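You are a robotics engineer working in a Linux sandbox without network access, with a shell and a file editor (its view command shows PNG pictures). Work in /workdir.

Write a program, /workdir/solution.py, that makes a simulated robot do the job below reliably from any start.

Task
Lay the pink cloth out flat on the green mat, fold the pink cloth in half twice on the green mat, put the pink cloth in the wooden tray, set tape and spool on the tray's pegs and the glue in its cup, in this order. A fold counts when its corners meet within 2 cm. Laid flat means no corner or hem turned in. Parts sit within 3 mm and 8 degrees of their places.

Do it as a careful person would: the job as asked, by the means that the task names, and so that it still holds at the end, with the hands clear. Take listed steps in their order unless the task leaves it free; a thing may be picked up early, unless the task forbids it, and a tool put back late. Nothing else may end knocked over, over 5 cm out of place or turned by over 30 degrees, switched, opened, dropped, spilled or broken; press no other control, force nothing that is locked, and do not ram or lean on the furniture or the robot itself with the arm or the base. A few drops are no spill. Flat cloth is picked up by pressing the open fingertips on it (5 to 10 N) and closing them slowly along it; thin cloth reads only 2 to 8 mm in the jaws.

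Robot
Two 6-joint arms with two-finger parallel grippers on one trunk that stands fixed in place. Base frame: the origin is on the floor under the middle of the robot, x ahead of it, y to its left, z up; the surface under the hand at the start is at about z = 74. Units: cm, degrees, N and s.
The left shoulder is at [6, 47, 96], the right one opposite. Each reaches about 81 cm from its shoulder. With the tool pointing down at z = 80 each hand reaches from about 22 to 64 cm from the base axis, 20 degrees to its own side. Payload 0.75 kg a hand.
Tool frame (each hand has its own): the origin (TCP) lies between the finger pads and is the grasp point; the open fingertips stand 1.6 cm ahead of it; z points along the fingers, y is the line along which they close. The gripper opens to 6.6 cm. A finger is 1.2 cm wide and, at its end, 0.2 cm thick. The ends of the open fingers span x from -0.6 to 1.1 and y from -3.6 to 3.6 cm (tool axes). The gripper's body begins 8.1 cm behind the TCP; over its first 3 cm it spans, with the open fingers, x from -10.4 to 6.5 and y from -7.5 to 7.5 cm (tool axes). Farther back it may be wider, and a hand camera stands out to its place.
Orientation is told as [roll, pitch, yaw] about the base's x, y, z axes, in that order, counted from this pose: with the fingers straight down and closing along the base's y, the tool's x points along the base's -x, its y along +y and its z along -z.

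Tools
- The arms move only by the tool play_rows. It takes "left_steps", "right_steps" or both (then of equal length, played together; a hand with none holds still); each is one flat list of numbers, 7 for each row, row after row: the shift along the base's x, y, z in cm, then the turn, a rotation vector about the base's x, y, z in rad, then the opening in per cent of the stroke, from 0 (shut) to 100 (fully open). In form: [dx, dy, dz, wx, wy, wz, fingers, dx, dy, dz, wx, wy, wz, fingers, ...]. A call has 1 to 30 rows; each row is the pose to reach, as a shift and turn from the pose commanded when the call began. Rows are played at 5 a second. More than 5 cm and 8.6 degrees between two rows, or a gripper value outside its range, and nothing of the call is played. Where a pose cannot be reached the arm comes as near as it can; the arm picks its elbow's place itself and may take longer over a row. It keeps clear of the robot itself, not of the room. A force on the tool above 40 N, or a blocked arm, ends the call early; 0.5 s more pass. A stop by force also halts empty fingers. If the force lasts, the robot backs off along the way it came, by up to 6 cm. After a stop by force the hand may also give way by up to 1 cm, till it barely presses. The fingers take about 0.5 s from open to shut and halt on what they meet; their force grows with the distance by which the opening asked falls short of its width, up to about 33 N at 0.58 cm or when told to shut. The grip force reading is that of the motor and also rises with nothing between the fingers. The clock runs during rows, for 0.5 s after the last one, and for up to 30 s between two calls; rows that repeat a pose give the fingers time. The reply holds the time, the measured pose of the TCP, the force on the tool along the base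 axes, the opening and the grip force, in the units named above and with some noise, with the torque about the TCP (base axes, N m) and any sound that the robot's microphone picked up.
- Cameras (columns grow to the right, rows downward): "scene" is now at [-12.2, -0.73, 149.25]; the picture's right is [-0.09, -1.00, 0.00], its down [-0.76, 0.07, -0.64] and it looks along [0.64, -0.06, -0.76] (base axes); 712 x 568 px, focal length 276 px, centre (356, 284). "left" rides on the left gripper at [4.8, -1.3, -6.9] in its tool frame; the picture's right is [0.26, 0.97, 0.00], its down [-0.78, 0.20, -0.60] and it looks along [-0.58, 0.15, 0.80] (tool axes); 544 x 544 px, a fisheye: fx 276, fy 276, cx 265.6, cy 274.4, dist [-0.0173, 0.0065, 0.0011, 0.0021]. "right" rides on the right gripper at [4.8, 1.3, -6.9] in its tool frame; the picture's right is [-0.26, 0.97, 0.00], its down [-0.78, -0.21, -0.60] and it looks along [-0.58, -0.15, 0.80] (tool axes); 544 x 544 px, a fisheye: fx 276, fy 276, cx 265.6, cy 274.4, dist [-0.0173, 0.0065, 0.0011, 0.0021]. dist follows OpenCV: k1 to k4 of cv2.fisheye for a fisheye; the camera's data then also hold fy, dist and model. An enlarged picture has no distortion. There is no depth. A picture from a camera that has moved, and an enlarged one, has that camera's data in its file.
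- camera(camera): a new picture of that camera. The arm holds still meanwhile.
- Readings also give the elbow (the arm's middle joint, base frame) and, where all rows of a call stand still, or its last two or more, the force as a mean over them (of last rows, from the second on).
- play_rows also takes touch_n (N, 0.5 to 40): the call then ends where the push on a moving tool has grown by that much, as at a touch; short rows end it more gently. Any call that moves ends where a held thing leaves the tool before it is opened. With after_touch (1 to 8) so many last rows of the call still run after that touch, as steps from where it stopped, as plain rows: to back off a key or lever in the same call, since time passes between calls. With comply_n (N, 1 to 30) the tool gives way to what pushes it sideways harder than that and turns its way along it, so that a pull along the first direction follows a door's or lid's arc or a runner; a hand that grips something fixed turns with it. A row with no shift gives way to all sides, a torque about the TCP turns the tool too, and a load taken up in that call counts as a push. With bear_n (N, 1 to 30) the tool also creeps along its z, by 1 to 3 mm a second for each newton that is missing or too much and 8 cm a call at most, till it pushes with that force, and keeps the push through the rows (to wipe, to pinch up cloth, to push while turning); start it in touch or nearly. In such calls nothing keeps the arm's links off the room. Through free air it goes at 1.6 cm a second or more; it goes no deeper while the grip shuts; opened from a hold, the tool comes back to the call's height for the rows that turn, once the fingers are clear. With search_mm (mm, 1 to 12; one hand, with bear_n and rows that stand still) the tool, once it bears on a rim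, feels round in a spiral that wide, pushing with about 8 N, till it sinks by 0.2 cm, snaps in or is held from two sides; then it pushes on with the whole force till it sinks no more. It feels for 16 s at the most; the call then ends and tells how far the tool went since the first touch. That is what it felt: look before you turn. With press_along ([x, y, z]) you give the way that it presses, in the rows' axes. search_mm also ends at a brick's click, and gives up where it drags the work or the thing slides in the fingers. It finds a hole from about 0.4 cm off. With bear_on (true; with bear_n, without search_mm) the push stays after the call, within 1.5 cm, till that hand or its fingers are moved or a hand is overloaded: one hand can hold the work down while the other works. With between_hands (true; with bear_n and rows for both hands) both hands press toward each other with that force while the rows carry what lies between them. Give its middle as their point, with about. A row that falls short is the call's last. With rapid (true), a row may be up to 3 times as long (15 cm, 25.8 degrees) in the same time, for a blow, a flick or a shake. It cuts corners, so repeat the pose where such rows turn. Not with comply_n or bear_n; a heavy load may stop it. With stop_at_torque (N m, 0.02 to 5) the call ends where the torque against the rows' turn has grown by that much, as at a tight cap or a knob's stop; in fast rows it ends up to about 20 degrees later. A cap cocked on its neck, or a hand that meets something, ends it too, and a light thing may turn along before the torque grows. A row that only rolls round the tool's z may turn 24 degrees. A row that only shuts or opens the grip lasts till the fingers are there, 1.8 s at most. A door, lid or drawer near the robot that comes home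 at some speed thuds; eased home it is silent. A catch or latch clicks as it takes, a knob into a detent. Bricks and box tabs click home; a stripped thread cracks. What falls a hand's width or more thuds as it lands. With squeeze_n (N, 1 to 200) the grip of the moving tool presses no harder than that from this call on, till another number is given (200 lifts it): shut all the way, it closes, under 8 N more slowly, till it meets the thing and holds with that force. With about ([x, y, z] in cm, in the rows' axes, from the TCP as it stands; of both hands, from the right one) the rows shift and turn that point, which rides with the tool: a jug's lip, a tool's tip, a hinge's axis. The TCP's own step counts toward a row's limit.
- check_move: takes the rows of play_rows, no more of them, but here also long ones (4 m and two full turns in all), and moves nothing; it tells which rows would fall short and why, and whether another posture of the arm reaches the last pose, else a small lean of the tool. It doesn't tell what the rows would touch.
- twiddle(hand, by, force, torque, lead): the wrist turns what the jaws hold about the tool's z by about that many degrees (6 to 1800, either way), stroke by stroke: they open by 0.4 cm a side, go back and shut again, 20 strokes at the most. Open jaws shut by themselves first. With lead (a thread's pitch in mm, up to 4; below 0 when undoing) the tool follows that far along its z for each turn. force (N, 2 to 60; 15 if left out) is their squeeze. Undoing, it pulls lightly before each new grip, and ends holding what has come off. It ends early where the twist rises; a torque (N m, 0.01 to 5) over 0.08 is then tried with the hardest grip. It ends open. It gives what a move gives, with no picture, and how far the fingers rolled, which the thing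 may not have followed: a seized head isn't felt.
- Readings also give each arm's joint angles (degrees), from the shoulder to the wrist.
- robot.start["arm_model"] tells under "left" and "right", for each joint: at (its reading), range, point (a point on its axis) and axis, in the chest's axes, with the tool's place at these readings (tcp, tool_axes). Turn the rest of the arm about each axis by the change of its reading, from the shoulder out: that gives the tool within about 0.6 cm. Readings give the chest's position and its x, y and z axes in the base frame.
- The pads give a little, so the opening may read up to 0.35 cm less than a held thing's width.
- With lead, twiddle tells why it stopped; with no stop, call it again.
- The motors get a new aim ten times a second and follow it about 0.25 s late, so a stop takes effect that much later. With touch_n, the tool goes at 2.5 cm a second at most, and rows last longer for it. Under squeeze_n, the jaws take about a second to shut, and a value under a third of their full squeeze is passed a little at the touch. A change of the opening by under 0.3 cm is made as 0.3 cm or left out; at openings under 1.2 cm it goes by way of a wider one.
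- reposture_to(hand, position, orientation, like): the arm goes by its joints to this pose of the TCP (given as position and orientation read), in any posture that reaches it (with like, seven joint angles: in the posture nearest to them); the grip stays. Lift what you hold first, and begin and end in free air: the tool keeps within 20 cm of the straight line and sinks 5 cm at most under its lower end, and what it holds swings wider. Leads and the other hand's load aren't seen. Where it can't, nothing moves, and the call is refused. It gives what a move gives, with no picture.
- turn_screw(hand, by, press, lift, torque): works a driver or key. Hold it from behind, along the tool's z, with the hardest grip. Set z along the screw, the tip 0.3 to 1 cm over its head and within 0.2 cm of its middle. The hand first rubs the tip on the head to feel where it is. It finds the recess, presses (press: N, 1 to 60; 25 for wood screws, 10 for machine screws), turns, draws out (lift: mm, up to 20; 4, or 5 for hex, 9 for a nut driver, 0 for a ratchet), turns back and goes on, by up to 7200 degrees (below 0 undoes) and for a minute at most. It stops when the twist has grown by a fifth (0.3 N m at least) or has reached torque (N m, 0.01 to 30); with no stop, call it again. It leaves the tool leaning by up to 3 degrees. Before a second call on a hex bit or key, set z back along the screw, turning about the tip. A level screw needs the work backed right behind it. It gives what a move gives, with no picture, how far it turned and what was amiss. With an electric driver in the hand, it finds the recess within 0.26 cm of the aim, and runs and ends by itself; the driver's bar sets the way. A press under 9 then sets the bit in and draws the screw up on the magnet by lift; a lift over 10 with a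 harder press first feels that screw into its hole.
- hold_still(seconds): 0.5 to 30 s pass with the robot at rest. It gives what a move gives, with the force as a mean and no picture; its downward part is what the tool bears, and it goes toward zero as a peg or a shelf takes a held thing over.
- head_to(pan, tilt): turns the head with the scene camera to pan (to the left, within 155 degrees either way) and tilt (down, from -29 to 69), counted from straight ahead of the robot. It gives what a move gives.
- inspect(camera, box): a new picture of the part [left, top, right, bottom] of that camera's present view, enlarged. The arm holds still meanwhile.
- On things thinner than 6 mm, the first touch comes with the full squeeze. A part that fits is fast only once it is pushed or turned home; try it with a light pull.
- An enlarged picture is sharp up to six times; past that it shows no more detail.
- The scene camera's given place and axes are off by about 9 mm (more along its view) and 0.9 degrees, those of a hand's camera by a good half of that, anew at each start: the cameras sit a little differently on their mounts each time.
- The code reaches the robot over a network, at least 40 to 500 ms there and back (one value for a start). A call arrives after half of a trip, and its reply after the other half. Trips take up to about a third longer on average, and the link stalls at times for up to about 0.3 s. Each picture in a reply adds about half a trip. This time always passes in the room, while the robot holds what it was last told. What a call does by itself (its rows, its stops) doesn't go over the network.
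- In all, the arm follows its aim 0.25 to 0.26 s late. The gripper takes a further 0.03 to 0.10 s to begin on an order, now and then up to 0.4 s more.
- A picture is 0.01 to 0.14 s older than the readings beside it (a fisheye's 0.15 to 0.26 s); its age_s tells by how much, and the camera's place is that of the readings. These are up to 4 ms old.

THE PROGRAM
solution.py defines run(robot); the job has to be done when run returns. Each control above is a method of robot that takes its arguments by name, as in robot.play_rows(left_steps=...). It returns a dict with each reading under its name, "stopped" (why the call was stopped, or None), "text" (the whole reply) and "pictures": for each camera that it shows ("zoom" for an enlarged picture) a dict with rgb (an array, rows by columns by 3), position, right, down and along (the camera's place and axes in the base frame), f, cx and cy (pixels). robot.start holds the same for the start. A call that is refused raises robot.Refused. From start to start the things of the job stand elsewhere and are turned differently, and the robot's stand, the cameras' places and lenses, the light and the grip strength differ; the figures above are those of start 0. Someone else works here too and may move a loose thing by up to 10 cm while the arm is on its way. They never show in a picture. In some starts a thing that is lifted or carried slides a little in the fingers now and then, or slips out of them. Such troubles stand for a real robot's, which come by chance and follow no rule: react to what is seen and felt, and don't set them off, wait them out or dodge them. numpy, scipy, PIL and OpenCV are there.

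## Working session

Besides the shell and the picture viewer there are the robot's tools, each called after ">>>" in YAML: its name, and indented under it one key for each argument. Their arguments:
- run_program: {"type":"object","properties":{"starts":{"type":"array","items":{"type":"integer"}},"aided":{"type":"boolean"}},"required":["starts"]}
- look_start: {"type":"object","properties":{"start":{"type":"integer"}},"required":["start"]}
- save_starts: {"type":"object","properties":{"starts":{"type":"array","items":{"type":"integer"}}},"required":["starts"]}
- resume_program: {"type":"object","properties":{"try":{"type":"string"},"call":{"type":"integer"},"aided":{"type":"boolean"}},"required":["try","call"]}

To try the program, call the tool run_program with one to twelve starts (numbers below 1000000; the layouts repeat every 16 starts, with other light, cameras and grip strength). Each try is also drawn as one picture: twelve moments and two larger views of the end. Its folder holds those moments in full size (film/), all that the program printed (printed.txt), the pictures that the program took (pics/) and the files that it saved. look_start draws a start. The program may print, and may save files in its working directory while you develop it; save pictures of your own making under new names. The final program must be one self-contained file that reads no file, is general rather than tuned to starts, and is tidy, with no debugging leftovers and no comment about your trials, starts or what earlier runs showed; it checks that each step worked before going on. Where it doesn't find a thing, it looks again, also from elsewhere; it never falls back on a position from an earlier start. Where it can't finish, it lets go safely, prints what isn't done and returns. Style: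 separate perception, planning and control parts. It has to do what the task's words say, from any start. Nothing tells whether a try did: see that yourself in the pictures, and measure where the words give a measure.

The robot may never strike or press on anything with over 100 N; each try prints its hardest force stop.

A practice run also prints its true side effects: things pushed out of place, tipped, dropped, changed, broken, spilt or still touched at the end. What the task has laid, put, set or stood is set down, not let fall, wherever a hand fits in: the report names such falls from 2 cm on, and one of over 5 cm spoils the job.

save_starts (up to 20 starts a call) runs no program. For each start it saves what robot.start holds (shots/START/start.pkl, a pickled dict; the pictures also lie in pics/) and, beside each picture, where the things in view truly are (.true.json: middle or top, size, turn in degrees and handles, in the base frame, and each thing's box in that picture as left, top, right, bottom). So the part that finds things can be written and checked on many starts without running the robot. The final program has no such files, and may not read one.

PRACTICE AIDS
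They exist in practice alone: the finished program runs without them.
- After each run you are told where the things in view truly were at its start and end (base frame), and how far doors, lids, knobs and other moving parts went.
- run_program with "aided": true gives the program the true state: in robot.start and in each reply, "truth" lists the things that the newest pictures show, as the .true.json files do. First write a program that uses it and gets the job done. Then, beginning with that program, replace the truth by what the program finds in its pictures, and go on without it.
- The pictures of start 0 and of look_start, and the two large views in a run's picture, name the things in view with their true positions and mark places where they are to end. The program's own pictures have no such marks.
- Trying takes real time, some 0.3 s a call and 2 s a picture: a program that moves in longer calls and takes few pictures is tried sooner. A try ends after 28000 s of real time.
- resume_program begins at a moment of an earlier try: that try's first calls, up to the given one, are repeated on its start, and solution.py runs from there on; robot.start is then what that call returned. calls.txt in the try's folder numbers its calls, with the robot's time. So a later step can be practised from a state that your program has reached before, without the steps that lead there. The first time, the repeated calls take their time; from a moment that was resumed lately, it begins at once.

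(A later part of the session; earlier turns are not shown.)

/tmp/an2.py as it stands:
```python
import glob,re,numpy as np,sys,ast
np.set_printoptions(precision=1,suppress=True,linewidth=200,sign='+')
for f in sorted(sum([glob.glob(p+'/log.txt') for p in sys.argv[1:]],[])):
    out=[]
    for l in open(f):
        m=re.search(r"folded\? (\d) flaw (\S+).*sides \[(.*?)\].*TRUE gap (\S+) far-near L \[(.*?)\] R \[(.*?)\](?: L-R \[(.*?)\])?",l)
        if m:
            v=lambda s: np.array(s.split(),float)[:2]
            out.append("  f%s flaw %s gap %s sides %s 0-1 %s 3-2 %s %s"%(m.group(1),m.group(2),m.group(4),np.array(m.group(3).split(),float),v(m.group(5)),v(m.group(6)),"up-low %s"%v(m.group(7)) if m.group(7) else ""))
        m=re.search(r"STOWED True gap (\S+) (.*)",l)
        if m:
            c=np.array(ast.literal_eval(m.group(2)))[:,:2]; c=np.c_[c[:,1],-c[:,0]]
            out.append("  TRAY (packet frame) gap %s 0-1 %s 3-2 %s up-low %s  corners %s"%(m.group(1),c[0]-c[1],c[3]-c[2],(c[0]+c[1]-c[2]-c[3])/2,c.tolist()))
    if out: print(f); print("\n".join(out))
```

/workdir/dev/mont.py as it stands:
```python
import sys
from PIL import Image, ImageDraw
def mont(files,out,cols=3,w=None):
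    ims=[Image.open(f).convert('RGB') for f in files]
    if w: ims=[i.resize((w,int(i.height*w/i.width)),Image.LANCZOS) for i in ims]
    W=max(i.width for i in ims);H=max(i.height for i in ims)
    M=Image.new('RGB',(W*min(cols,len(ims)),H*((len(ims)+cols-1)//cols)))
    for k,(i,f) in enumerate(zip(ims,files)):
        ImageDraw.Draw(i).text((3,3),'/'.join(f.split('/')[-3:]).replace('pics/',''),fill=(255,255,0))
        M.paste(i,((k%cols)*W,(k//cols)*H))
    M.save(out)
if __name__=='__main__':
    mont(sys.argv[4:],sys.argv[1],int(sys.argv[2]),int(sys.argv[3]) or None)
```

```bash
cd /workdir; python3 dev/brief.py runs/162_start* | cut -c1-400; python3 /tmp/an2.py 'runs/162_start*' | cut -c1-250
```

```text
== runs/162_start32 001:0.26 
  [21 31s] HEAP <STOP r9 (left hand): changed by as much as w> Lb+ trail 003:0.42 Rb+ find_end 005:0.60 006:0.62 FLAT=15.36F(0.0) 
  [59 125s] END LbRb-[0.0,4.19] <spreading: a corner is not in the hand> 011:0.62 FLAT=15.11F(0.0) 
  [80 165s] HEAP Lb+ trail 013:0.48 Rb+ find_end 015:0.54 Rb+ <STOP r7 (left hand): changed by as much as w> 017:0.74 018:0.77 FLAT=7.46F(19.5) 
  [133 303s] END LbRb+ 028:0.98 FLAT=2.21F(30.6) 
  [171 375s] END LbRb+ <STOP r4 (right hand): changed by as much as > 038:0.98 FLAT=1.53F(31.5) 
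  [210 450s] END LbRb+ 048:0.97 FLAT=2.58F(33.1) 
  [249 530s] END LbRb+ <STOP r4 (left hand): changed by as much as w> 059:0.97 FLAT=0.82T(33.9) 060:0.97 
  [296 635s] fold_once LbRb+ flip 068:0.52 074:0.50 F1=0.45(0.6) rot 075:0.50 F1=0.41(0.5) take_open_corner Lb+ 080:0.44 take_creased_corner Rb+ flip 085:0.24 091:0.25 F2=0.42(1.5) 092:0.25 093:[[58.6, <STOWED False gap 1.5 [[0.3, 0.1, 0.1], [0.6,> 
  [407 841s] take_packet Rp+ draw_in 094:0.11 095:0.25 096:0.25 097:0.25 <STOWED True gap 0.8 [[-0.4, -0.2, 0.2], [0.1> F2=0.64(0.8) end 887s
== runs/162_start33 001:0.28 
  [21 26s] HEAP Lb+ trail 003:0.40 Rb+ find_end 005:0.52 006:0.54 
  [56 121s] END LpRp+ <STOP r8 (right hand): changed by as much as > 007:0.37 
  [69 156s] HEAP Rb+ trail 009:0.29 Lb+ find_end 011:0.36 Rb+ <STOP r9 (right hand): changed by as much as > 013:0.87 014:0.87 FLAT=4.69F(24.3) 
  [122 290s] END LbRb-[0.0,4.18] <spreading: a corner is not in the hand> 020:0.83 FLAT=5.73F(23.2) 
  [150 346s] END LbRb+ <STOP r6 (left hand): changed by as much as w> 030:0.94 FLAT=1.95F(31.5) 
  [189 417s] END LbRb+ <STOP r4 (left hand): changed by as much as w> 040:0.98 FLAT=1.48F(32.7) 
  [228 488s] END LbRb+ <STOP r5 (right hand): changed by as much as > 050:0.94 FLAT=2.66F(31.4) 
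  [266 557s] END LbRb+ <STOP r4 (right hand): changed by as much as > 060:0.96 FLAT=1.40T(31.5) 061:0.96 
  [304 627s] fold_once LbRb+ flip 069:0.46 075:0.48 F1=0.89(3.6) rot 076:0.50 F1=1.73(3.9) <starting over with the cloth: the cloth does> 077:0.50 
  [356 714s] HEAP Rb+ trail 079:0.29 Lb+ trail 081:0.34 082:0.36 Lb+ trail 084:0.35 Rb-[0.22,0.0] 086:0.35 Rb+ find_end <STOP r7 (left hand): changed by as much as w> 088:0.20 Lb+ <STOP r5 (left hand): changed by as much as w> 090:0.49 Lb+ <STOP r8 (left hand): changed by as much as w> 092:0.31 Rb-[0.18,0.0] 094:0.32 Rb+ <STOP r9 (left hand): changed by as much as w> 096:0.52 097:0.60 <gave up clo
== runs/162_start34 001:0.32 
  [21 26s] HEAP Lb+ trail 003:0.36 Rb+ find_end 005:0.43 Lb+ <STOP r5 (left hand): changed by as much as w> 007:0.26 Lb+ <STOP r6 (left hand): changed by as much as w> 010:0.28 Lb+ 012:0.44 013:0.46 
  [118 271s] END LpRp+ <STOP r4 (left hand): changed by as much as w> 014:0.54 
  [131 310s] END LbRb+ 024:0.97 FLAT=1.14T(33.5) 025:0.97 
  [170 381s] fold_once LbRb+ flip 033:0.52 039:0.50 F1=0.67(1.5) rot 040:0.49 F1=0.74(1.3) take_open_corner Lb+ 045:0.48 <folding: a layer is not in the hand> 046:0.49 F1=0.96(1.4) take_open_corner Lb+ 050:0.45 take_creased_corner Rb+ flip 055:0.18 061:0.24 F2=0.31(0.9) 062:0.24 063:[[56.3, <STOWED False gap 0.9 [[-0.0, -0.3, 0.2], [-0> 
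  [307 619s] take_packet Rp+ draw_in 064:0.10 065:0.25 066:0.25 067:0.25 <STOWED True gap 1.2 [[0.1, -0.5, 0.2], [0.5,> F2=0.61(1.2) 070:0.10 071:0.25 fetch Rp+ 072:0.21 
  [338 683s] HEAP <STOP r17 (right hand): the held thing left t> Rb+ trail 075:0.27 076:0.30 Rb+ trail 078:0.34 Lb+ find_end 080:0.44 Rb+ <STOP r4 (left hand): changed by as much as w> 082:0.31 Rb+ 084:0.52 085:0.54 <gave up cloth SystemError('time')> end 939s
== runs/162_start35 001:0.24 
  [21 30s] HEAP Lb-[0.0,6.61] 003:0.23 Lb+ trail 006:0.14 007:0.23 Lb+ trail 009:0.39 Rb+ find_end 011:0.47 Lb+ <STOP r5 (left hand): changed by as much as w> 013:0.83 014:0.86 FLAT=5.12F(22.7) 
  [115 294s] END LbRb+ <STOP r4 (left hand): changed by as much as w> <SHORT left [63.32  8.62 74.5 ] [61.96  6.92 > <SHORT right [ 63.24 -24.84  74.5 ] [ 61.95 -> 024:0.98 FLAT=0.90T(34.2) 025:0.98 
  [154 368s] fold_once LbRb+ flip 033:0.53 039:0.49 F1=0.33(0.5) rot 040:0.49 F1=0.34(0.5) take_open_corner Lb+ 045:0.43 take_creased_corner <STOP r18 (right hand): the held thing left t> Rb+ flip 050:0.25 056:0.25 F2=0.47(1.7) 057:0.25 058:[[57.6, <STOWED False gap 1.7 [[0.7, 0.8, 0.0], [0.1,> 
  [268 586s] take_packet Rp+ draw_in 059:0.14 060:0.23 061:0.23 062:0.23 <STOWED True gap 2.0 [[-0.9, -0.7, 0.1], [0.5> F2=1.66(2.0) 065:0.14 066:0.23 fetch Rp+ <starting over with the cloth: the cloth does> 067:0.16 
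  [300 666s] HEAP Rb+ trail 069:0.35 Lb+ find_end <STOP r10 (left hand): changed by as much as > 071:0.56 Rb+ <STOP r10 (right hand): changed by as much as> 073:0.77 074:0.76 FLAT=6.11F(19.7) <gave up cloth SystemError('time')> end 817s
== runs/162_start37 001:0.30 
  [21 32s] HEAP Lb+ trail 003:0.48 Rb+ find_end 005:0.56 006:0.58 
  [55 129s] END LpRp+ <STOP r3 (right hand): changed by as much as > 007:0.76 FLAT=6.78F(18.1) 
  [68 171s] END LbRb+ <STOP r5 (left hand): changed by as much as w> 018:0.99 FLAT=1.31F(33.4) 
  [114 278s] END LbRb+ 028:0.98 FLAT=0.54T(34.4) 029:0.98 
  [153 358s] fold_once LbRb+ flip 037:0.53 043:0.49 F1=0.21(1.6) rot 044:0.49 F1=0.27(1.7) take_open_corner Lb+ 049:0.42 take_creased_corner <STOP r19 (right hand): the held thing left t> Rb+ flip 054:0.23 060:0.24 F2=0.53(2.1) 061:0.24 062:[[55.7, <STOWED False gap 2.1 [[0.3, -0.0, -0.1], [0.> 
  [266 576s] take_packet Rp+ draw_in 063:0.22 064:0.25 065:0.24 066:0.24 <STOWED True gap 2.5 [[1.1, 0.2, -0.1], [0.7,> F2=0.81(2.5) 069:0.22 070:0.25 fetch Rp+ 071:0.20 
  [295 650s] HEAP Rb+ trail 073:0.18 074:0.23 Rb+ trail 076:0.27 077:0.29 Rb+ trail 080:0.35 Lb+ find_end 082:0.53 083:0.58 <gave up cloth SystemError('time')> end 882s
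== runs/162_start38 001:0.28 
  [21 35s] HEAP Lb+ trail 003:0.26 Rb+ find_end <STOP r8 (right hand): changed by as much as > 005:0.40 Lb+ <STOP r7 (right hand): changed by as much as > 007:0.64 008:0.67 FLAT=8.67F(12.1) 
  [75 193s] END LbRb+ 019:0.97 FLAT=0.59T(33.5) 020:0.97 
  [120 298s] fold_once LbRb+ flip 028:0.49 034:0.46 F1=0.73(1.0) rot 035:0.47 F1=0.62(1.2) take_open_corner Lb+ 039:0.42 take_creased_corner Rb-[0.2,0.0] 043:0.46 <STOP r18 (right hand): the held thing left t> Rb+ flip 048:0.23 054:0.25 F2=0.61(1.7) 055:0.25 056:[[54.3, <STOWED False gap 1.7 [[-0.0, 0.3, 0.3], [-0.> 
  [245 560s] take_packet Rp+ draw_in 057:0.14 058:0.24 059:0.24 060:0.24 <STOWED True gap 1.4 [[-0.5, -0.8, 0.3], [-0.> F2=0.86(1.4) 063:0.14 064:0.24 fetch Rp+ 065:0.17 
  [276 649s] HEAP <STOP r19 (right hand): the held thing left t> Rb+ trail 068:0.34 069:0.37 Rb+ trail 071:0.38 Lb+ find_end 073:0.54 Rb+ <STOP r10 (right hand): changed by as much as> 075:0.61 076:0.63 FLAT=7.66F(14.9) <gave up cloth SystemError('time')> end 880s
== runs/162_start40 001:0.30 
  [21 35s] HEAP Lb+ trail 003:0.39 Rb+ find_end 006:0.48 Rb+ <STOP r7 (right hand): changed by as much as > <spreading: the cloth has slipped out> <STOP r11 (left hand): the arm was blocked; t> 009:0.29 
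  [88 230s] HEAP Lb+ trail 011:0.40 Rb+ find_end <STOP r9 (right hand): changed by as much as > 013:0.50 Lb+ <STOP r10 (right hand): changed by as much as> 015:0.62 016:0.66 FLAT=6.88F(19.2) 
  [143 397s] END LbRb+ <STOP r5 (left hand): changed by as much as w> 026:0.86 FLAT=4.88F(24.2) 
  [182 484s] END LbRb+ <STOP r5 (right hand): changed by as much as > 036:0.98 FLAT=0.99T(34.1) 037:0.98 
  [221 574s] fold_once LbRb+ flip 045:0.51 051:0.50 F1=0.81(0.9) rot 052:0.49 F1=0.39(0.8) take_open_corner Lb+ 056:0.44 take_creased_corner Rb+ flip 061:0.20 067:0.24 F2=0.30(1.3) 068:0.24 069:[[55.4, <STOWED False gap 1.3 [[0.5, 0.0, 0.1], [0.2,> 
  [327 800s] take_packet Rp+ draw_in 070:0.14 071:0.25 072:0.25 073:0.25 <STOWED True gap 0.8 [[0.1, -0.0, 0.1], [0.2,> F2=0.56(0.8) 076:0.14 077:0.26 fetch Rp+ 078:0.18 <gave up cloth SystemError('time')> end 877s
== runs/162_start41 001:0.30 
  [21 26s] HEAP Lb+ trail 003:0.37 Rb-[0.26,0.1] 005:0.36 Rb-[0.26,0.0] 007:0.37 <STOP r18 (right hand): the held thing left t> Rp+ trail 008:0.30 009:0.34 Rb+ trail 011:0.36 Lb-[0.1,0.16] 013:0.35 Lb+ find_end 015:0.42 Rb+ <STOP r6 (right hand): changed by as much as > 018:0.33 Rb+ 020:0.34 Lb+ <STOP r10 (left hand): changed by as much as > 022:0.55 023:0.61 FLAT=14.94F(9.9) 
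  [194 473s] END LbRb+ <STOP r7 (left hand): changed by as much as w> 033:0.98 FLAT=0.66T(34.7) 034:0.98 
  [234 542s] fold_once LbRb+ flip 042:0.57 048:0.50 F1=0.38(3.1) rot 049:0.50 F1=0.60(2.2) take_open_corner Lb+ 054:0.47 <folding: a layer is not in the hand> 055:0.49 F1=0.60(2.1) take_open_corner <STOP r10 (left hand): changed by as much as > Lb+ 059:0.46 <folding: a layer is not in the hand> 060:0.50 F1=0.77(3.1) rot 061:0.50 F1=0.73(2.8) take_open_corner Lb+ 065:0.42 take_creased_corner Rb+ fl
  [403 830s] take_packet Rp+ draw_in 079:0.17 080:0.23 081:0.23 082:0.23 <STOWED True gap 1.9 [[0.2, 0.5, 0.6], [0.0, > F2=0.75(1.9) 085:0.17 086:0.23 fetch Rp+ 087:0.18 <gave up cloth SystemError('time')> end 896s
== runs/162_start42 001:0.32 
  [21 25s] HEAP Lb+ trail 003:0.29 Rb+ find_end <STOP r6 (right hand): changed by as much as > 005:0.83 006:0.85 FLAT=4.98F(22.1) 
  [56 114s] END LbRb+ 017:0.97 FLAT=0.56T(34.3) 018:0.97 
  [102 199s] fold_once LbRb+ flip 026:0.56 032:0.49 F1=0.29(1.0) rot 033:0.49 F1=0.40(1.1) take_open_corner Lb+ 037:0.45 take_creased_corner Rb-[0.21,0.0] 041:0.48 Rb+ flip 046:0.22 052:0.24 F2=0.35(1.8) 053:0.24 054:[[57.6, <STOWED False gap 1.8 [[-0.4, 0.6, 0.1], [0.5> 
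  [226 408s] take_packet Rp+ draw_in 055:0.14 056:0.26 057:0.26 058:0.26 <STOWED True gap 4.5 [[-0.0, -0.7, 0.0], [2.5> F2=2.77(4.5) 061:0.14 062:0.26 fetch Rp+ <starting over with the cloth: the cloth does> 063:0.18 
  [258 477s] HEAP Rb+ trail 065:0.28 066:0.30 Lb+ trail 068:0.38 Rb+ find_end 070:0.55 071:0.56 
  [311 604s] END LpRp+ <STOP r4 (left hand): changed by as much as w> 072:0.77 FLAT=6.54F(18.9) 
  [324 642s] END LbRb+ 082:0.98 FLAT=0.63T(34.6) 083:0.98 
  [364 711s] fold_once LbRb+ flip 091:0.56 097:0.49 F1=0.38(1.1) rot 098:0.50 F1=0.35(1.1) take_open_corner Lb+ 103:0.45 take_creased_corner Rb+ flip 108:0.23 114:0.24 F2=0.60(1.6) 115:0.24 116:[[57.2, <STOWED False gap 1.6 [[0.4, -0.5, 0.3], [0.5> 
  [476 898s] take_packet Rp+ draw_in 117:0.12 118:0.23 119:0.24 120:0.24 <STOWED True gap 2.5 [[0.7, 0.5, 0.0], [1.0, > F2=1.74(2.5) 123:0.12 124:0.23 fetch Rp+ <starting over with the cloth: the cloth does> 125:0.16 <gave up cloth SystemError('time')> end 964s
== runs/162_start44 001:0.26 
  [21 27s] HEAP Lb+ trail 003:0.27 Rb+ find_end 005:0.34 Lb+ <STOP r8 (right hand): changed by as much as > 007:0.20 Lb+ 009:0.27 Rb-[0.18,0.0] 011:0.26 Rp+ 012:0.36 013:0.36 
  [120 289s] HEAP Rb-[6.23,0.0] 016:0.35 Lb+ trail 018:0.33 Rb+ find_end <STOP r6 (left hand): changed by as much as w> 020:0.57 021:0.60 
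  [179 436s] END LpRp+ <STOP r4 (left hand): changed by as much as w> 022:0.57 
  [192 480s] HEAP Rb+ trail 024:0.37 Lb+ find_end <STOP r13 (left hand): changed by as much as > 026:0.78 027:0.79 FLAT=6.32F(19.2) 
  [227 572s] END LbRb+ 037:0.98 FLAT=0.46T(34.4) 038:0.98 
  [266 640s] fold_once LbRb+ flip 046:0.51 052:0.49 F1=0.37(1.2) rot 053:0.50 F1=0.45(1.2) take_open_corner Lb+ 057:0.44 take_creased_corner Rb-[0.22,0.0] 061:0.45 Rb-[0.22,0.0] 065:0.44 Rb+ flip 070:0.27 076:0.24 F2=1.31(4.4) <starting over with the cloth: the cloth does> 077:0.24 <gave up cloth SystemError('time')> end 892s
== runs/162_start45 001:0.30 
  [21 24s] HEAP Lb+ trail 004:0.35 Rb+ find_end <STOP r10 (left hand): changed by as much as > 006:0.40 Lb+ <STOP r5 (left hand): changed by as much as w> 008:0.74 009:0.77 FLAT=5.89F(19.2) 
  [82 179s] END <SHORT left [41.97 14.15 76.48] [40.43 11.43 > LbRb+ <STOP r5 (left hand): changed by as much as w> 019:0.95 FLAT=1.80F(33.6) 
  [121 253s] END LbRb+ <STOP r6 (left hand): changed by as much as w> 030:0.91 FLAT=2.83F(28.4) 
  [167 346s] END LbRb+ 040:0.99 FLAT=0.50T(34.7) 041:0.99 
  [206 413s] fold_once LbRb+ flip 049:0.54 055:0.49 F1=0.31(1.1) rot 056:0.50 F1=0.27(1.2) take_open_corner Lb-[0.0,0.0] <folding: the open corner is not in the hand> 061:0.49 F1=0.45(1.0) take_open_corner <STOP r9 (left hand): changed by as much as w> Lb+ 066:0.45 <folding: a layer is not in the hand> 067:0.49 F1=0.34(2.1) take_open_corner Lb+ 072:0.36 take_creased_corner Rb+ flip 077:0.19 083:0.
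  [380 732s] take_packet Rp+ draw_in 086:0.19 087:0.25 088:0.25 089:0.25 <STOWED True gap 5.6 [[-0.0, -0.1, 0.3], [2.3> F2=3.69(5.6) 092:0.19 093:0.25 fetch Rp+ <starting over with the cloth: the cloth does> 094:0.19 <gave up cloth SystemError('time')> end 801s
== runs/162_start47 001:0.25 
  [21 25s] HEAP Lb+ trail 003:0.34 Rb+ find_end <STOP r9 (left hand): changed by as much as w> 005:0.41 Lb+ <STOP r5 (right hand): changed by as much as > 007:0.34 Lb+ 009:0.28 Rb+ 011:0.35 012:0.35 
  [111 256s] HEAP Lb+ trail 014:0.32 Rb+ find_end <STOP r6 (right hand): changed by as much as > 016:0.32 Rb+ <STOP r8 (left hand): changed by as much as w> 018:0.64 Rb-[0.13,0.0] 020:0.62 Rp+ <STOP r10 (right hand): changed by as much as> 021:0.46 Rb+ 023:0.36 024:0.37 
  [215 538s] HEAP <STOP r20 (left hand): the held thing left th> Lb+ trail 027:0.35 Rb+ find_end <STOP r10 (right hand): changed by as much as> 030:0.45 Rb+ <STOP r11 (left hand): changed by as much as > 032:0.62 Lp+ <STOP r7 (left hand): changed by as much as w> 033:0.64 034:0.65 FLAT=12.16F(16.4) <gave up cloth SystemError('time')> end 746s
runs/162_start32/log.txt
  f1 flaw 0.45 gap 0.6 sides [+17.1 +35.3 +17.7 +35.2] 0-1 [+0.  +0.4] 3-2 [+0.4 +0.4] 
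  f1 flaw 0.41 gap 0.5 sides [+35.6 +17.4 +35.2 +17.1] 0-1 [-0.3 +0. ] 3-2 [-0.2 +0.4] 
  f2 flaw 0.42 gap 1.5 sides [+17.4 +18.  +16.3 +17.8] 0-1 [-0.3 -0.4] 3-2 [+0.  +0.5] up-low [+1.  +0.5]
  TRAY (packet frame) gap 0.8 0-1 [-0.6 +0.5] 3-2 [+0.2 +0.5] up-low [+0.2 +0.2]  corners [[-0.2, 0.4], [0.4, -0.1], [-0.2, -0.3], [0.0, 0.2]]
  f2 flaw 0.64 gap 0.8 sides [+17.6 +17.3 +16.8 +18.2] 0-1 [-0.5 -0.6] 3-2 [-0.5 +0.2] up-low [-0.2 +0.2]
runs/162_start33/log.txt
  f1 flaw 0.89 gap 3.6 sides [+17.4 +34.4 +16.1 +35.9] 0-1 [-2.5 +2.5] 3-2 [-1.3 +1.7] 
  f1 flaw 1.73 gap 3.9 sides [+37.3 +18.1 +33.5 +16.8] 0-1 [-2.7 -2.7] 3-2 [-1.6 -1.6] 
runs/162_start34/log.txt
  f1 flaw 0.67 gap 1.5 sides [+16.7 +34.8 +17.9 +35.4] 0-1 [+0.8 +0.7] 3-2 [+0.9 +0.9] 
  f1 flaw 0.74 gap 1.3 sides [+36.  +16.7 +35.2 +17.4] 0-1 [-0.5 +1. ] 3-2 [-0.6 +1. ] 
  f1 flaw 0.96 gap 1.4 sides [+34.9 +17.1 +34.8 +17.5] 0-1 [-0.3 +0.6] 3-2 [-0.7 +1. ] 
  f2 flaw 0.31 gap 0.9 sides [+16.4 +17.8 +17.7 +17.4] 0-1 [+0.2 -0.4] 3-2 [-0.1 +0.8] up-low [-0.2 -0.2]
  TRAY (packet frame) gap 1.2 0-1 [-0.6 +0.4] 3-2 [-0.4 +0.6] up-low [-0.4 -0.6]  corners [[-0.5, -0.1], [0.1, -0.5], [0.4, -0.0], [-0.0, 0.6]]
  f2 flaw 0.61 gap 1.2 sides [+17.5 +17.6 +17.4 +18. ] 0-1 [-0.3 -0.6] 3-2 [-0.7 -0.4] up-low [+0.6 -0.4]
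runs/162_start35/log.txt
  f1 flaw 0.33 gap 0.5 sides [+17.  +35.3 +17.3 +35.1] 0-1 [+0.5 +0.1] 3-2 [+0.  +0.2] 
  f1 flaw 0.34 gap 0.5 sides [+35.1 +17.3 +35.5 +17.2] 0-1 [+0.  +0.5] 3-2 [-0.2 -0.1] 
  f2 flaw 0.47 gap 1.7 sides [+16.3 +17.7 +17.4 +18.1] 0-1 [+0.6 +0.9] 3-2 [+1.  -0.9] up-low [+0.8 +0.7]
  TRAY (packet frame) gap 2.0 0-1 [-1.  +1.4] 3-2 [+1.1 -0.3] up-low [-0.5 +0.5]  corners [[-0.7, 0.9], [0.3, -0.5], [-0.3, -0.1], [0.8, -0.4]]
  f2 flaw 1.66 gap 2.0 sides [+18.8 +16.  +14.9 +18. ] 0-1 [-1.4 -1. ] 3-2 [+0.3 +1.1] up-low [-0.5 -0.4]
runs/162_start37/log.txt
  f1 flaw 0.21 gap 1.6 sides [+17.1 +35.2 +17.4 +34.8] 0-1 [+0.3 +0.2] 3-2 [+0.4 +0. ] 
  f1 flaw 0.27 gap 1.7 sides [+34.8 +17.2 +35.1 +17.1] 0-1 [+0.  +0.5] 3-2 [+0.3 +0.3] 
  f2 flaw 0.53 gap 2.1 sides [+15.7 +17.4 +16.9 +18. ] 0-1 [+0.2 +0. ] 3-2 [+1.4 -1.5] up-low [+0.4 -0.1]
  TRAY (packet frame) gap 2.5 0-1 [+0.6 -0.4] 3-2 [+1.7 -0.6] up-low [-0.2 -1.7]  corners [[0.2, -1.1], [-0.4, -0.7], [-0.7, 1.1], [1.0, 0.5]]
  f2 flaw 0.81 gap 2.5 sides [+17.9 +16.9 +16.4 +17.9] 0-1 [+0.4 +0.6] 3-2 [+0.6 +1.7] up-low [+1.7 -0.2]
runs/162_start38/log.txt
  f1 flaw 0.73 gap 1.0 sides [+17.5 +34.  +15.5 +35.4] 0-1 [+0.4 +0.9] 3-2 [-1.  +0.1] 
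  f1 flaw 0.62 gap 1.2 sides [+35.1 +17.6 +35.  +15.7] 0-1 [-0.8 +0.6] 3-2 [+0.  -1.2] 
  f2 flaw 0.61 gap 1.7 sides [+16.8 +17.5 +17.  +18.4] 0-1 [+0.1 -0.5] 3-2 [+0.1 -0.7] up-low [-0.2 +1.1]
  TRAY (packet frame) gap 1.4 0-1 [-1.  +0.4] 3-2 [+0.  -0.1] up-low [-0.6 +0.6]  corners [[-0.8, 0.5], [0.2, 0.1], [0.3, -0.2], [0.3, -0.3]]
  f2 flaw 0.86 gap 1.4 sides [+17.9 +16.6 +16.7 +18.1] 0-1 [-0.4 -1. ] 3-2 [+0.1 +0. ] up-low [-0.6 -0.6]
runs/162_start40/log.txt
  f1 flaw 0.81 gap 0.9 sides [+16.8 +35.3 +18.1 +34.6] 0-1 [+0.6 +0.3] 3-2 [+0.8 +0.2] 
  f1 flaw 0.39 gap 0.8 sides [+35.2 +17.1 +35.5 +17.2] 0-1 [-0.2 +0.7] 3-2 [+0.1 +0.7] 
  f2 flaw 0.30 gap 1.3 sides [+16.7 +17.8 +17.6 +17.6] 0-1 [+0.3 -0.1] 3-2 [+0.9 +0.1] up-low [+0.7 +0.1]
  TRAY (packet frame) gap 0.8 0-1 [-0.2 +0.1] 3-2 [+0.7 +0.4] up-low [+0.2 -0.2]  corners [[-0.0, -0.1], [0.2, -0.2], [-0.4, -0.1], [0.3, 0.3]]
  f2 flaw 0.56 gap 0.8 sides [+17.5 +18.3 +17.5 +17. ] 0-1 [-0.2 -0.2] 3-2 [-0.4 +0.7] up-low [+0.3 +0.2]
runs/162_start41/log.txt
  f1 flaw 0.38 gap 3.1 sides [+17.  +35.2 +17.6 +35.1] 0-1 [+2.8 +0.3] 3-2 [-0.6 +0.3] 
  f1 flaw 0.60 gap 2.2 sides [+35.2 +17.4 +35.9 +17.3] 0-1 [+0. +2.] 3-2 [-0.2 -0.6] 
  f1 flaw 0.60 gap 2.1 sides [+34.  +17.  +35.9 +17.4] 0-1 [-0.6 +0.8] 3-2 [+1.6 -1.3] 
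  f1 flaw 0.77 gap 3.1 sides [+35.1 +17.1 +35.5 +17.5] 0-1 [+0.1 +1.1] 3-2 [+2.6 -1.7] 
  f1 flaw 0.73 gap 2.8 sides [+35.  +17.1 +35.8 +17.5] 0-1 [+0.2 +1. ] 3-2 [+2.  -1.9] 
  f2 flaw 0.54 gap 2.4 sides [+15.6 +17.6 +16.7 +17.6] 0-1 [+0.6 +0. ] 3-2 [+1.5 -1.6] up-low [+0.9 +0. ]
  TRAY (packet frame) gap 1.9 0-1 [+0.7 -0.2] 3-2 [+1.4 -1.2] up-low [+0.3 -0.3]  corners [[0.5, -0.2], [-0.2, -0.0], [-0.9, 0.8], [0.5, -0.4]]
  f2 flaw 0.75 gap 1.9 sides [+17.9 +15.8 +15.7 +17.4] 0-1 [+0.2 +0.7] 3-2 [+1.2 +1.4] up-low [+0.3 +0.3]
runs/162_start42/log.txt
  f1 flaw 0.29 gap 1.0 sides [+17.2 +35.2 +17.2 +34.5] 0-1 [+0.7 +0. ] 3-2 [+0.7 +0. ] 
  f1 flaw 0.40 gap 1.1 sides [+34.5 +17.2 +35.  +17. ] 0-1 [+0.4 +0.8] 3-2 [+0.2 +0.4] 
  f2 flaw 0.35 gap 1.8 sides [+16.9 +17.6 +17.  +17.6] 0-1 [-0.9 +1.5] 3-2 [+0.6 +0.1] up-low [+0.1 -0.3]
  TRAY (packet frame) gap 4.5 0-1 [-2.6 +2.5] 3-2 [+0.6 +0.4] up-low [+1.2 -2.5]  corners [[-0.7, 0.0], [1.9, -2.5], [-0.9, 1.0], [-0.3, 1.4]]
  f2 flaw 2.77 gap 4.5 sides [+19.6 +17.3 +15.9 +19.9] 0-1 [-2.5 -2.6] 3-2 [-0.4 +0.6] up-low [+2.4 +1.2]
  f1 flaw 0.38 gap 1.1 sides [+17.1 +35.2 +17.6 +35. ] 0-1 [-0.3 +0.5] 3-2 [+0.7 +0.2] 
  f1 flaw 0.35 gap 1.1 sides [+34.8 +17.4 +35.5 +17.3] 0-1 [-0.5 -0.4] 3-2 [+0.  +0.7] 
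  f2 flaw 0.60 gap 1.6 sides [+17.  +17.1 +17.1 +18.1] 0-1 [-0.1 +0.1] 3-2 [+0.  +0.5] up-low [+1. -1.]
  TRAY (packet frame) gap 2.5 0-1 [-0.3 +0.3] 3-2 [+0.1 +0.5] up-low [+1.2 -1.7]  corners [[0.5, -0.7], [0.8, -1.0], [-0.6, 0.6], [-0.5, 1.1]]
  f2 flaw 1.74 gap 2.5 sides [+18.9 +16.8 +14.1 +18.2] 0-1 [-0.3 -0.3] 3-2 [-0.5 +0.1] up-low [+1.7 +1.2]
runs/162_start44/log.txt
  f1 flaw 0.37 gap 1.2 sides [+17.4 +35.2 +17.6 +34.7] 0-1 [+0.8 -0.7] 3-2 [-0.3 -0.1] 
  f1 flaw 0.45 gap 1.2 sides [+35.1 +17.4 +35.4 +17.2] 0-1 [+0.8 +0.8] 3-2 [+0.2 -0.5] 
  f2 flaw 1.31 gap 4.4 sides [+17.8 +18.3 +13.7 +19.5] 0-1 [-0.9 +2.1] 3-2 [+2.9 -1.6] up-low [+2. -0.]
runs/162_start45/log.txt
  f1 flaw 0.31 gap 1.1 sides [+17.1 +34.9 +17.4 +35. ] 0-1 [+1.  +0.5] 3-2 [+1.1 +0.1] 
  f1 flaw 0.27 gap 1.2 sides [+35.4 +17.4 +35.1 +17.1] 0-1 [-0.4 +1.1] 3-2 [+0. +1.] 
  f1 flaw 0.45 gap 1.0 sides [+34.5 +16.8 +35.2 +17.3] 0-1 [+0.1 +1. ] 3-2 [+0. +1.] 
  f1 flaw 0.34 gap 2.1 sides [+34.7 +16.6 +34.7 +17.3] 0-1 [+1.3 +1.6] 3-2 [+0.7 +0.4] 
  f2 flaw 0.58 gap 4.3 sides [+15.9 +18.1 +18.1 +17.5] 0-1 [+1.6 +2.8] 3-2 [+1.6 -0.6] up-low [+0.4 -2.6]
  TRAY (packet frame) gap 5.6 0-1 [-2.3 +2.3] 3-2 [+1.5 -0.9] up-low [+2.2 -2.2]  corners [[-0.1, 0.0], [2.2, -2.3], [-1.9, 1.5], [-0.4, 0.6]]
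  f2 flaw 3.69 gap 5.6 sides [+20.7 +16.7 +14.4 +19.4] 0-1 [-2.3 -2.3] 3-2 [+0.9 +1.5] up-low [+2.2 +2.2]
```

```bash
cd /workdir; for s in 37 35; do echo == $s; grep -E "HELD|IRON|overhangs|folded\?|STAGE (take|fold|turn_over)|goal|corner d|layers" runs/162_start$s/log.txt | sed -e 's/\.jpg//g' -e 's/cover.*TRUE/TRUE/' -e 's/  */ /g' | cut -c1-210 | awk '/fold_once/{f=1} f' | head -34; done
```

```text
== 37
[153 358s] STAGE fold_once [0.0, 0.0]
[174 397s] overhangs [array([2.74, 2.23]), array([2.49, 1.93])]
[175 397s] HELD shut d036_shut corner-tips [-2.6 2.1 1. ] [-2.2 -1.6 1.2] tips [32.2 11.2 1.1] [ 31.5 -17. 1.2] far [64.1 14.3 0.8] [ 64.2 -20.1 0.2] [0.17, 0.17]
[175 397s] STAGE turn_over [0.17, 0.17]
[179 406s] corner d038_corner moved [0.12 0.01] err [0.01 0.5 ]
[180 406s] corner d039_corner moved [0.37 0.5 ] err [0.07 0.09]
[182 410s] goal [51.99 -3.48] 3.77 29.59
[183 410s] HELD down corner-tips [1.9 1.2 2. ] [ 1.5 -1.2 1.6] tips [51. 11.2 1.7] [ 52.9 -18.2 1.6] far [53.9 13.9 0.8] [ 55. -20. 0.2] [0.16, 0.17]
[191 428s] IRON left d040_uniron d041_ironed 2 from tips [2.58 2.51 0.5 ] moved [0. 0. 0.] pressed [1.3 1.5 1.04]
[191 428s] IRON left d040_uniron d041_ironed 3 from tips [2.88 2.71 0.8 ] moved [0. 0. 0.] pressed [1.3 1.5 1.04]
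[191 428s] IRON right d040_uniron d041_ironed 0 from tips [ 2.05 -1.67 0.1 ] moved [0. 0. 0.] pressed [ 1.68 -1.4 1.09]
[191 428s] IRON right d040_uniron d041_ironed 1 from tips [ 1.65 -1.67 1.6 ] moved [0. 0. 0.] pressed [ 1.68 -1.4 1.09]
[194 428s] folded? 1 flaw 0.21 rough 0.03 TRUE gap 1.6 far-near L [0.3 0.2 0.3] R [ 0.4 0. -1.5]
[201 452s] folded? 1 flaw 0.27 rough 0.02 TRUE gap 1.7 far-near L [0. 0.5 0.2] R [ 0.3 0.3 -1.6]
[201 452s] STAGE take_open_corner [0.0, 0.0]
[225 508s] layers depth -3.68
[226 511s] STAGE take_creased_corner [0.21, 0.0]
[243 544s] overhangs [array([2.37, 1.81]), array([1.77, 1.25])]
[244 544s] HELD shut d053_shut corner-tips [-1.6 1.8 1.5] [-1.4 1.6 1.3] tips [31.4 3.2 1.3] [29.2 -6.9 0.9] far [63.7 3.1 0. ] [61.8 4.1 1.4] [0.21, 0.2]
[244 544s] STAGE turn_over [0.21, 0.2]
[248 553s] corner d055_corner moved [-0.23 -0.87] err [ 0.21 -0.05]
[249 553s] corner d056_corner moved [0.32 1.09] err [ -2.6 -15.21]
[251 557s] goal [53.32 -3.7 ] -7.62 13.33
[252 557s] HELD down corner-tips [1.7 1.2 1.8] [1.2 1.1 1.5] tips [53.9 2.8 1.7] [ 52.4 -10.1 1.8] far [56.2 3.7 0. ] [54.7 5.1 0.6] [0.2, 0.2]
[260 576s] IRON left d057_uniron d058_ironed 0 from tips [2.24 0.74 0. ] moved [0. 0. 0.] pressed [1.65 1.28 1.29]
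[260 576s] IRON left d057_uniron d058_ironed 1 from tips [0.84 2.24 0.3 ] moved [ 0. 0. -0.1] pressed [1.65 1.28 1.29]
[260 576s] IRON left d057_uniron d058_ironed 2 from tips [1.64 1.54 0. ] moved [ 0.2 -0.1 0. ] pressed [1.65 1.28 1.29]
[260 576s] IRON left d057_uniron d058_ironed 3 from tips [1.74 1.44 0. ] moved [0.3 0. 0. ] pressed [1.65 1.28 1.29]
[263 576s] folded? 2 flaw 0.53 rough 0.02 TRUE gap 2.1 far-near L [0.2 0. 0. ] R [ 1.4 -1.5 -0.2] L-R [ 0.4 -0.1 -0.1]
[266 576s] STAGE take_packet [0.0, 0.0]
[284 620s] folded? 2 flaw 0.81 rough 0.09 TRUE gap 2.5 far-near L [ 0.4 0.6 -0.2] R [ 0.6 1.7 -1. ] L-R [ 1.7 -0.2 -0.1]
== 35
[154 368s] STAGE fold_once [0.0, 0.0]
[176 407s] overhangs [array([2.66, 1.93]), array([2.3 , 1.82])]
[177 407s] HELD shut d032_shut corner-tips [-2.3 2. 2. ] [-2.3 -1.6 1.3] tips [31.2 4.7 0.9] [ 30.6 -22.7 1.1] far [63.8 9.4 0. ] [ 63.5 -25.5 0. ] [0.15, 0.19]
[177 407s] STAGE turn_over [0.15, 0.19]
[181 416s] corner d034_corner moved [ 0.45 -0.04] err [ 0.4 -0.22]
[182 416s] corner d035_corner moved [0.55 0.26] err [ 0.23 -0.05]
[184 420s] goal [52.3 -8.9] 0.91 30.16
[185 420s] HELD down corner-tips [1.2 1.8 2. ] [ 1.2 -1.2 1.6] tips [52.1 6.2 1.5] [ 52.5 -23.9 1.9] far [54.6 8.8 0. ] [ 54.6 -25.7 0. ] [0.15, 0.19]
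[193 437s] IRON left d036_uniron d037_ironed 0 from tips [2.42 2.72 0. ] moved [0. 0. 0.] pressed [1.4 1.43 1.11]
[193 437s] IRON left d036_uniron d037_ironed 1 from tips [1.92 2.62 0.1 ] moved [0. 0. 0.] pressed [1.4 1.43 1.11]
[193 437s] IRON right d036_uniron d037_ironed 2 from tips [ 2.14 -1.93 0. ] moved [0. 0. 0.] pressed [ 1.64 -1.44 0.98]
[193 437s] IRON right d036_uniron d037_ironed 3 from tips [ 2.14 -1.73 0. ] moved [0. 0. 0.] pressed [ 1.64 -1.44 0.98]
[196 437s] folded? 1 flaw 0.33 rough 0.02 TRUE gap 0.5 far-near L [ 0.5 0.1 -0.1] R [0. 0.2 0. ]
[203 459s] folded? 1 flaw 0.34 rough 0.03 TRUE gap 0.5 far-near L [ 0. 0.5 -0.1] R [-0.2 -0.1 0. ]
[203 459s] STAGE take_open_corner [0.0, 0.0]
[227 513s] layers depth -3.62
[228 515s] STAGE take_creased_corner [0.19, 0.0]
[245 556s] overhangs [array([2.59, 1.09]), array([2.37, 1.4 ])]
[246 556s] HELD shut d049_shut corner-tips [-2.3 1.1 0.6] [-1.4 1. 0.7] tips [29.7 2.1 1.1] [28.7 -8.1 0.9] far [61.5 3.5 0. ] [60.4 4.3 0. ] [0.19, 0.34]
[246 556s] STAGE turn_over [0.19, 0.34]
[250 565s] corner d051_corner moved [ 0.29 -0.09] err [0.56 0.37]
[251 565s] corner d052_corner moved [0.12 0.59] err [ -1.97 -15.85]
[253 569s] goal [53.22 -2.61] -7.95 14.12
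[254 569s] HELD down corner-tips [2. 0.1 1.2] [0.6 0.6 0.6] tips [54.4 4.2 1.8] [52.2 -9.5 1.7] far [55.9 4. 0. ] [54.9 4.9 0. ] [0.19, 0.27]
[262 586s] IRON left d053_uniron d054_ironed 0 from tips [2.1 1.46 0.1 ] moved [0. 0. 0.] pressed [1.4 1.33 1.17]
[262 586s] IRON left d053_uniron d054_ironed 1 from tips [1.5 0.56 0.2 ] moved [0. 0. 0.] pressed [1.4 1.33 1.17]
[262 586s] IRON left d053_uniron d054_ironed 2 from tips [0.5 0.76 0. ] moved [0. 0. 0.] pressed [1.4 1.33 1.17]
[262 586s] IRON left d053_uniron d054_ironed 3 from tips [ 1.5 -0.14 0. ] moved [0. 0. 0.] pressed [1.4 1.33 1.17]
[265 586s] folded? 2 flaw 0.47 rough 0.03 TRUE gap 1.7 far-near L [ 0.6 0.9 -0.1] R [ 1. -0.9 0. ] L-R [0.8 0.7 0.2]
[268 586s] STAGE take_packet [0.0, 0.0]
[287 635s] folded? 2 flaw 1.66 rough 0.16 TRUE gap 2.0 far-near L [-1.4 -1. -0.3] R [ 0.3 1.1 -0.1] L-R [-0.5 -0.4 0.4]
```

```bash
cd /workdir; for s in 32 34 35 37 38 40 41 42 44 45; do echo $s $(ls runs/162_start$s | grep -E "zoom|stowed.jpg" | tr '\n' ' '); done; f=""; for s in 32 34 35 37 38 40 41 42 45; do f="$f $(ls runs/162_start$s/d*_stowed.jpg)"; done; python3 dev/mont.py /tmp/m.png 5 380 $f
```

```text
32 d073_zoom.jpg d090_zoom.jpg d099_stowed.jpg
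34 d038_zoom.jpg d060_zoom.jpg d069_stowed.jpg
35 d038_zoom.jpg d055_zoom.jpg d064_stowed.jpg
37 d042_zoom.jpg d059_zoom.jpg d068_stowed.jpg
38 d033_zoom.jpg d053_zoom.jpg d062_stowed.jpg
40 d050_zoom.jpg d066_zoom.jpg d075_stowed.jpg
41 d047_zoom.jpg d075_zoom.jpg d084_stowed.jpg
42 d031_zoom.jpg d051_zoom.jpg d060_stowed.jpg d096_zoom.jpg d113_zoom.jpg d122_stowed.jpg
44 d051_zoom.jpg d075_zoom.jpg
45 d054_zoom.jpg d082_zoom.jpg d091_stowed.jpg
```

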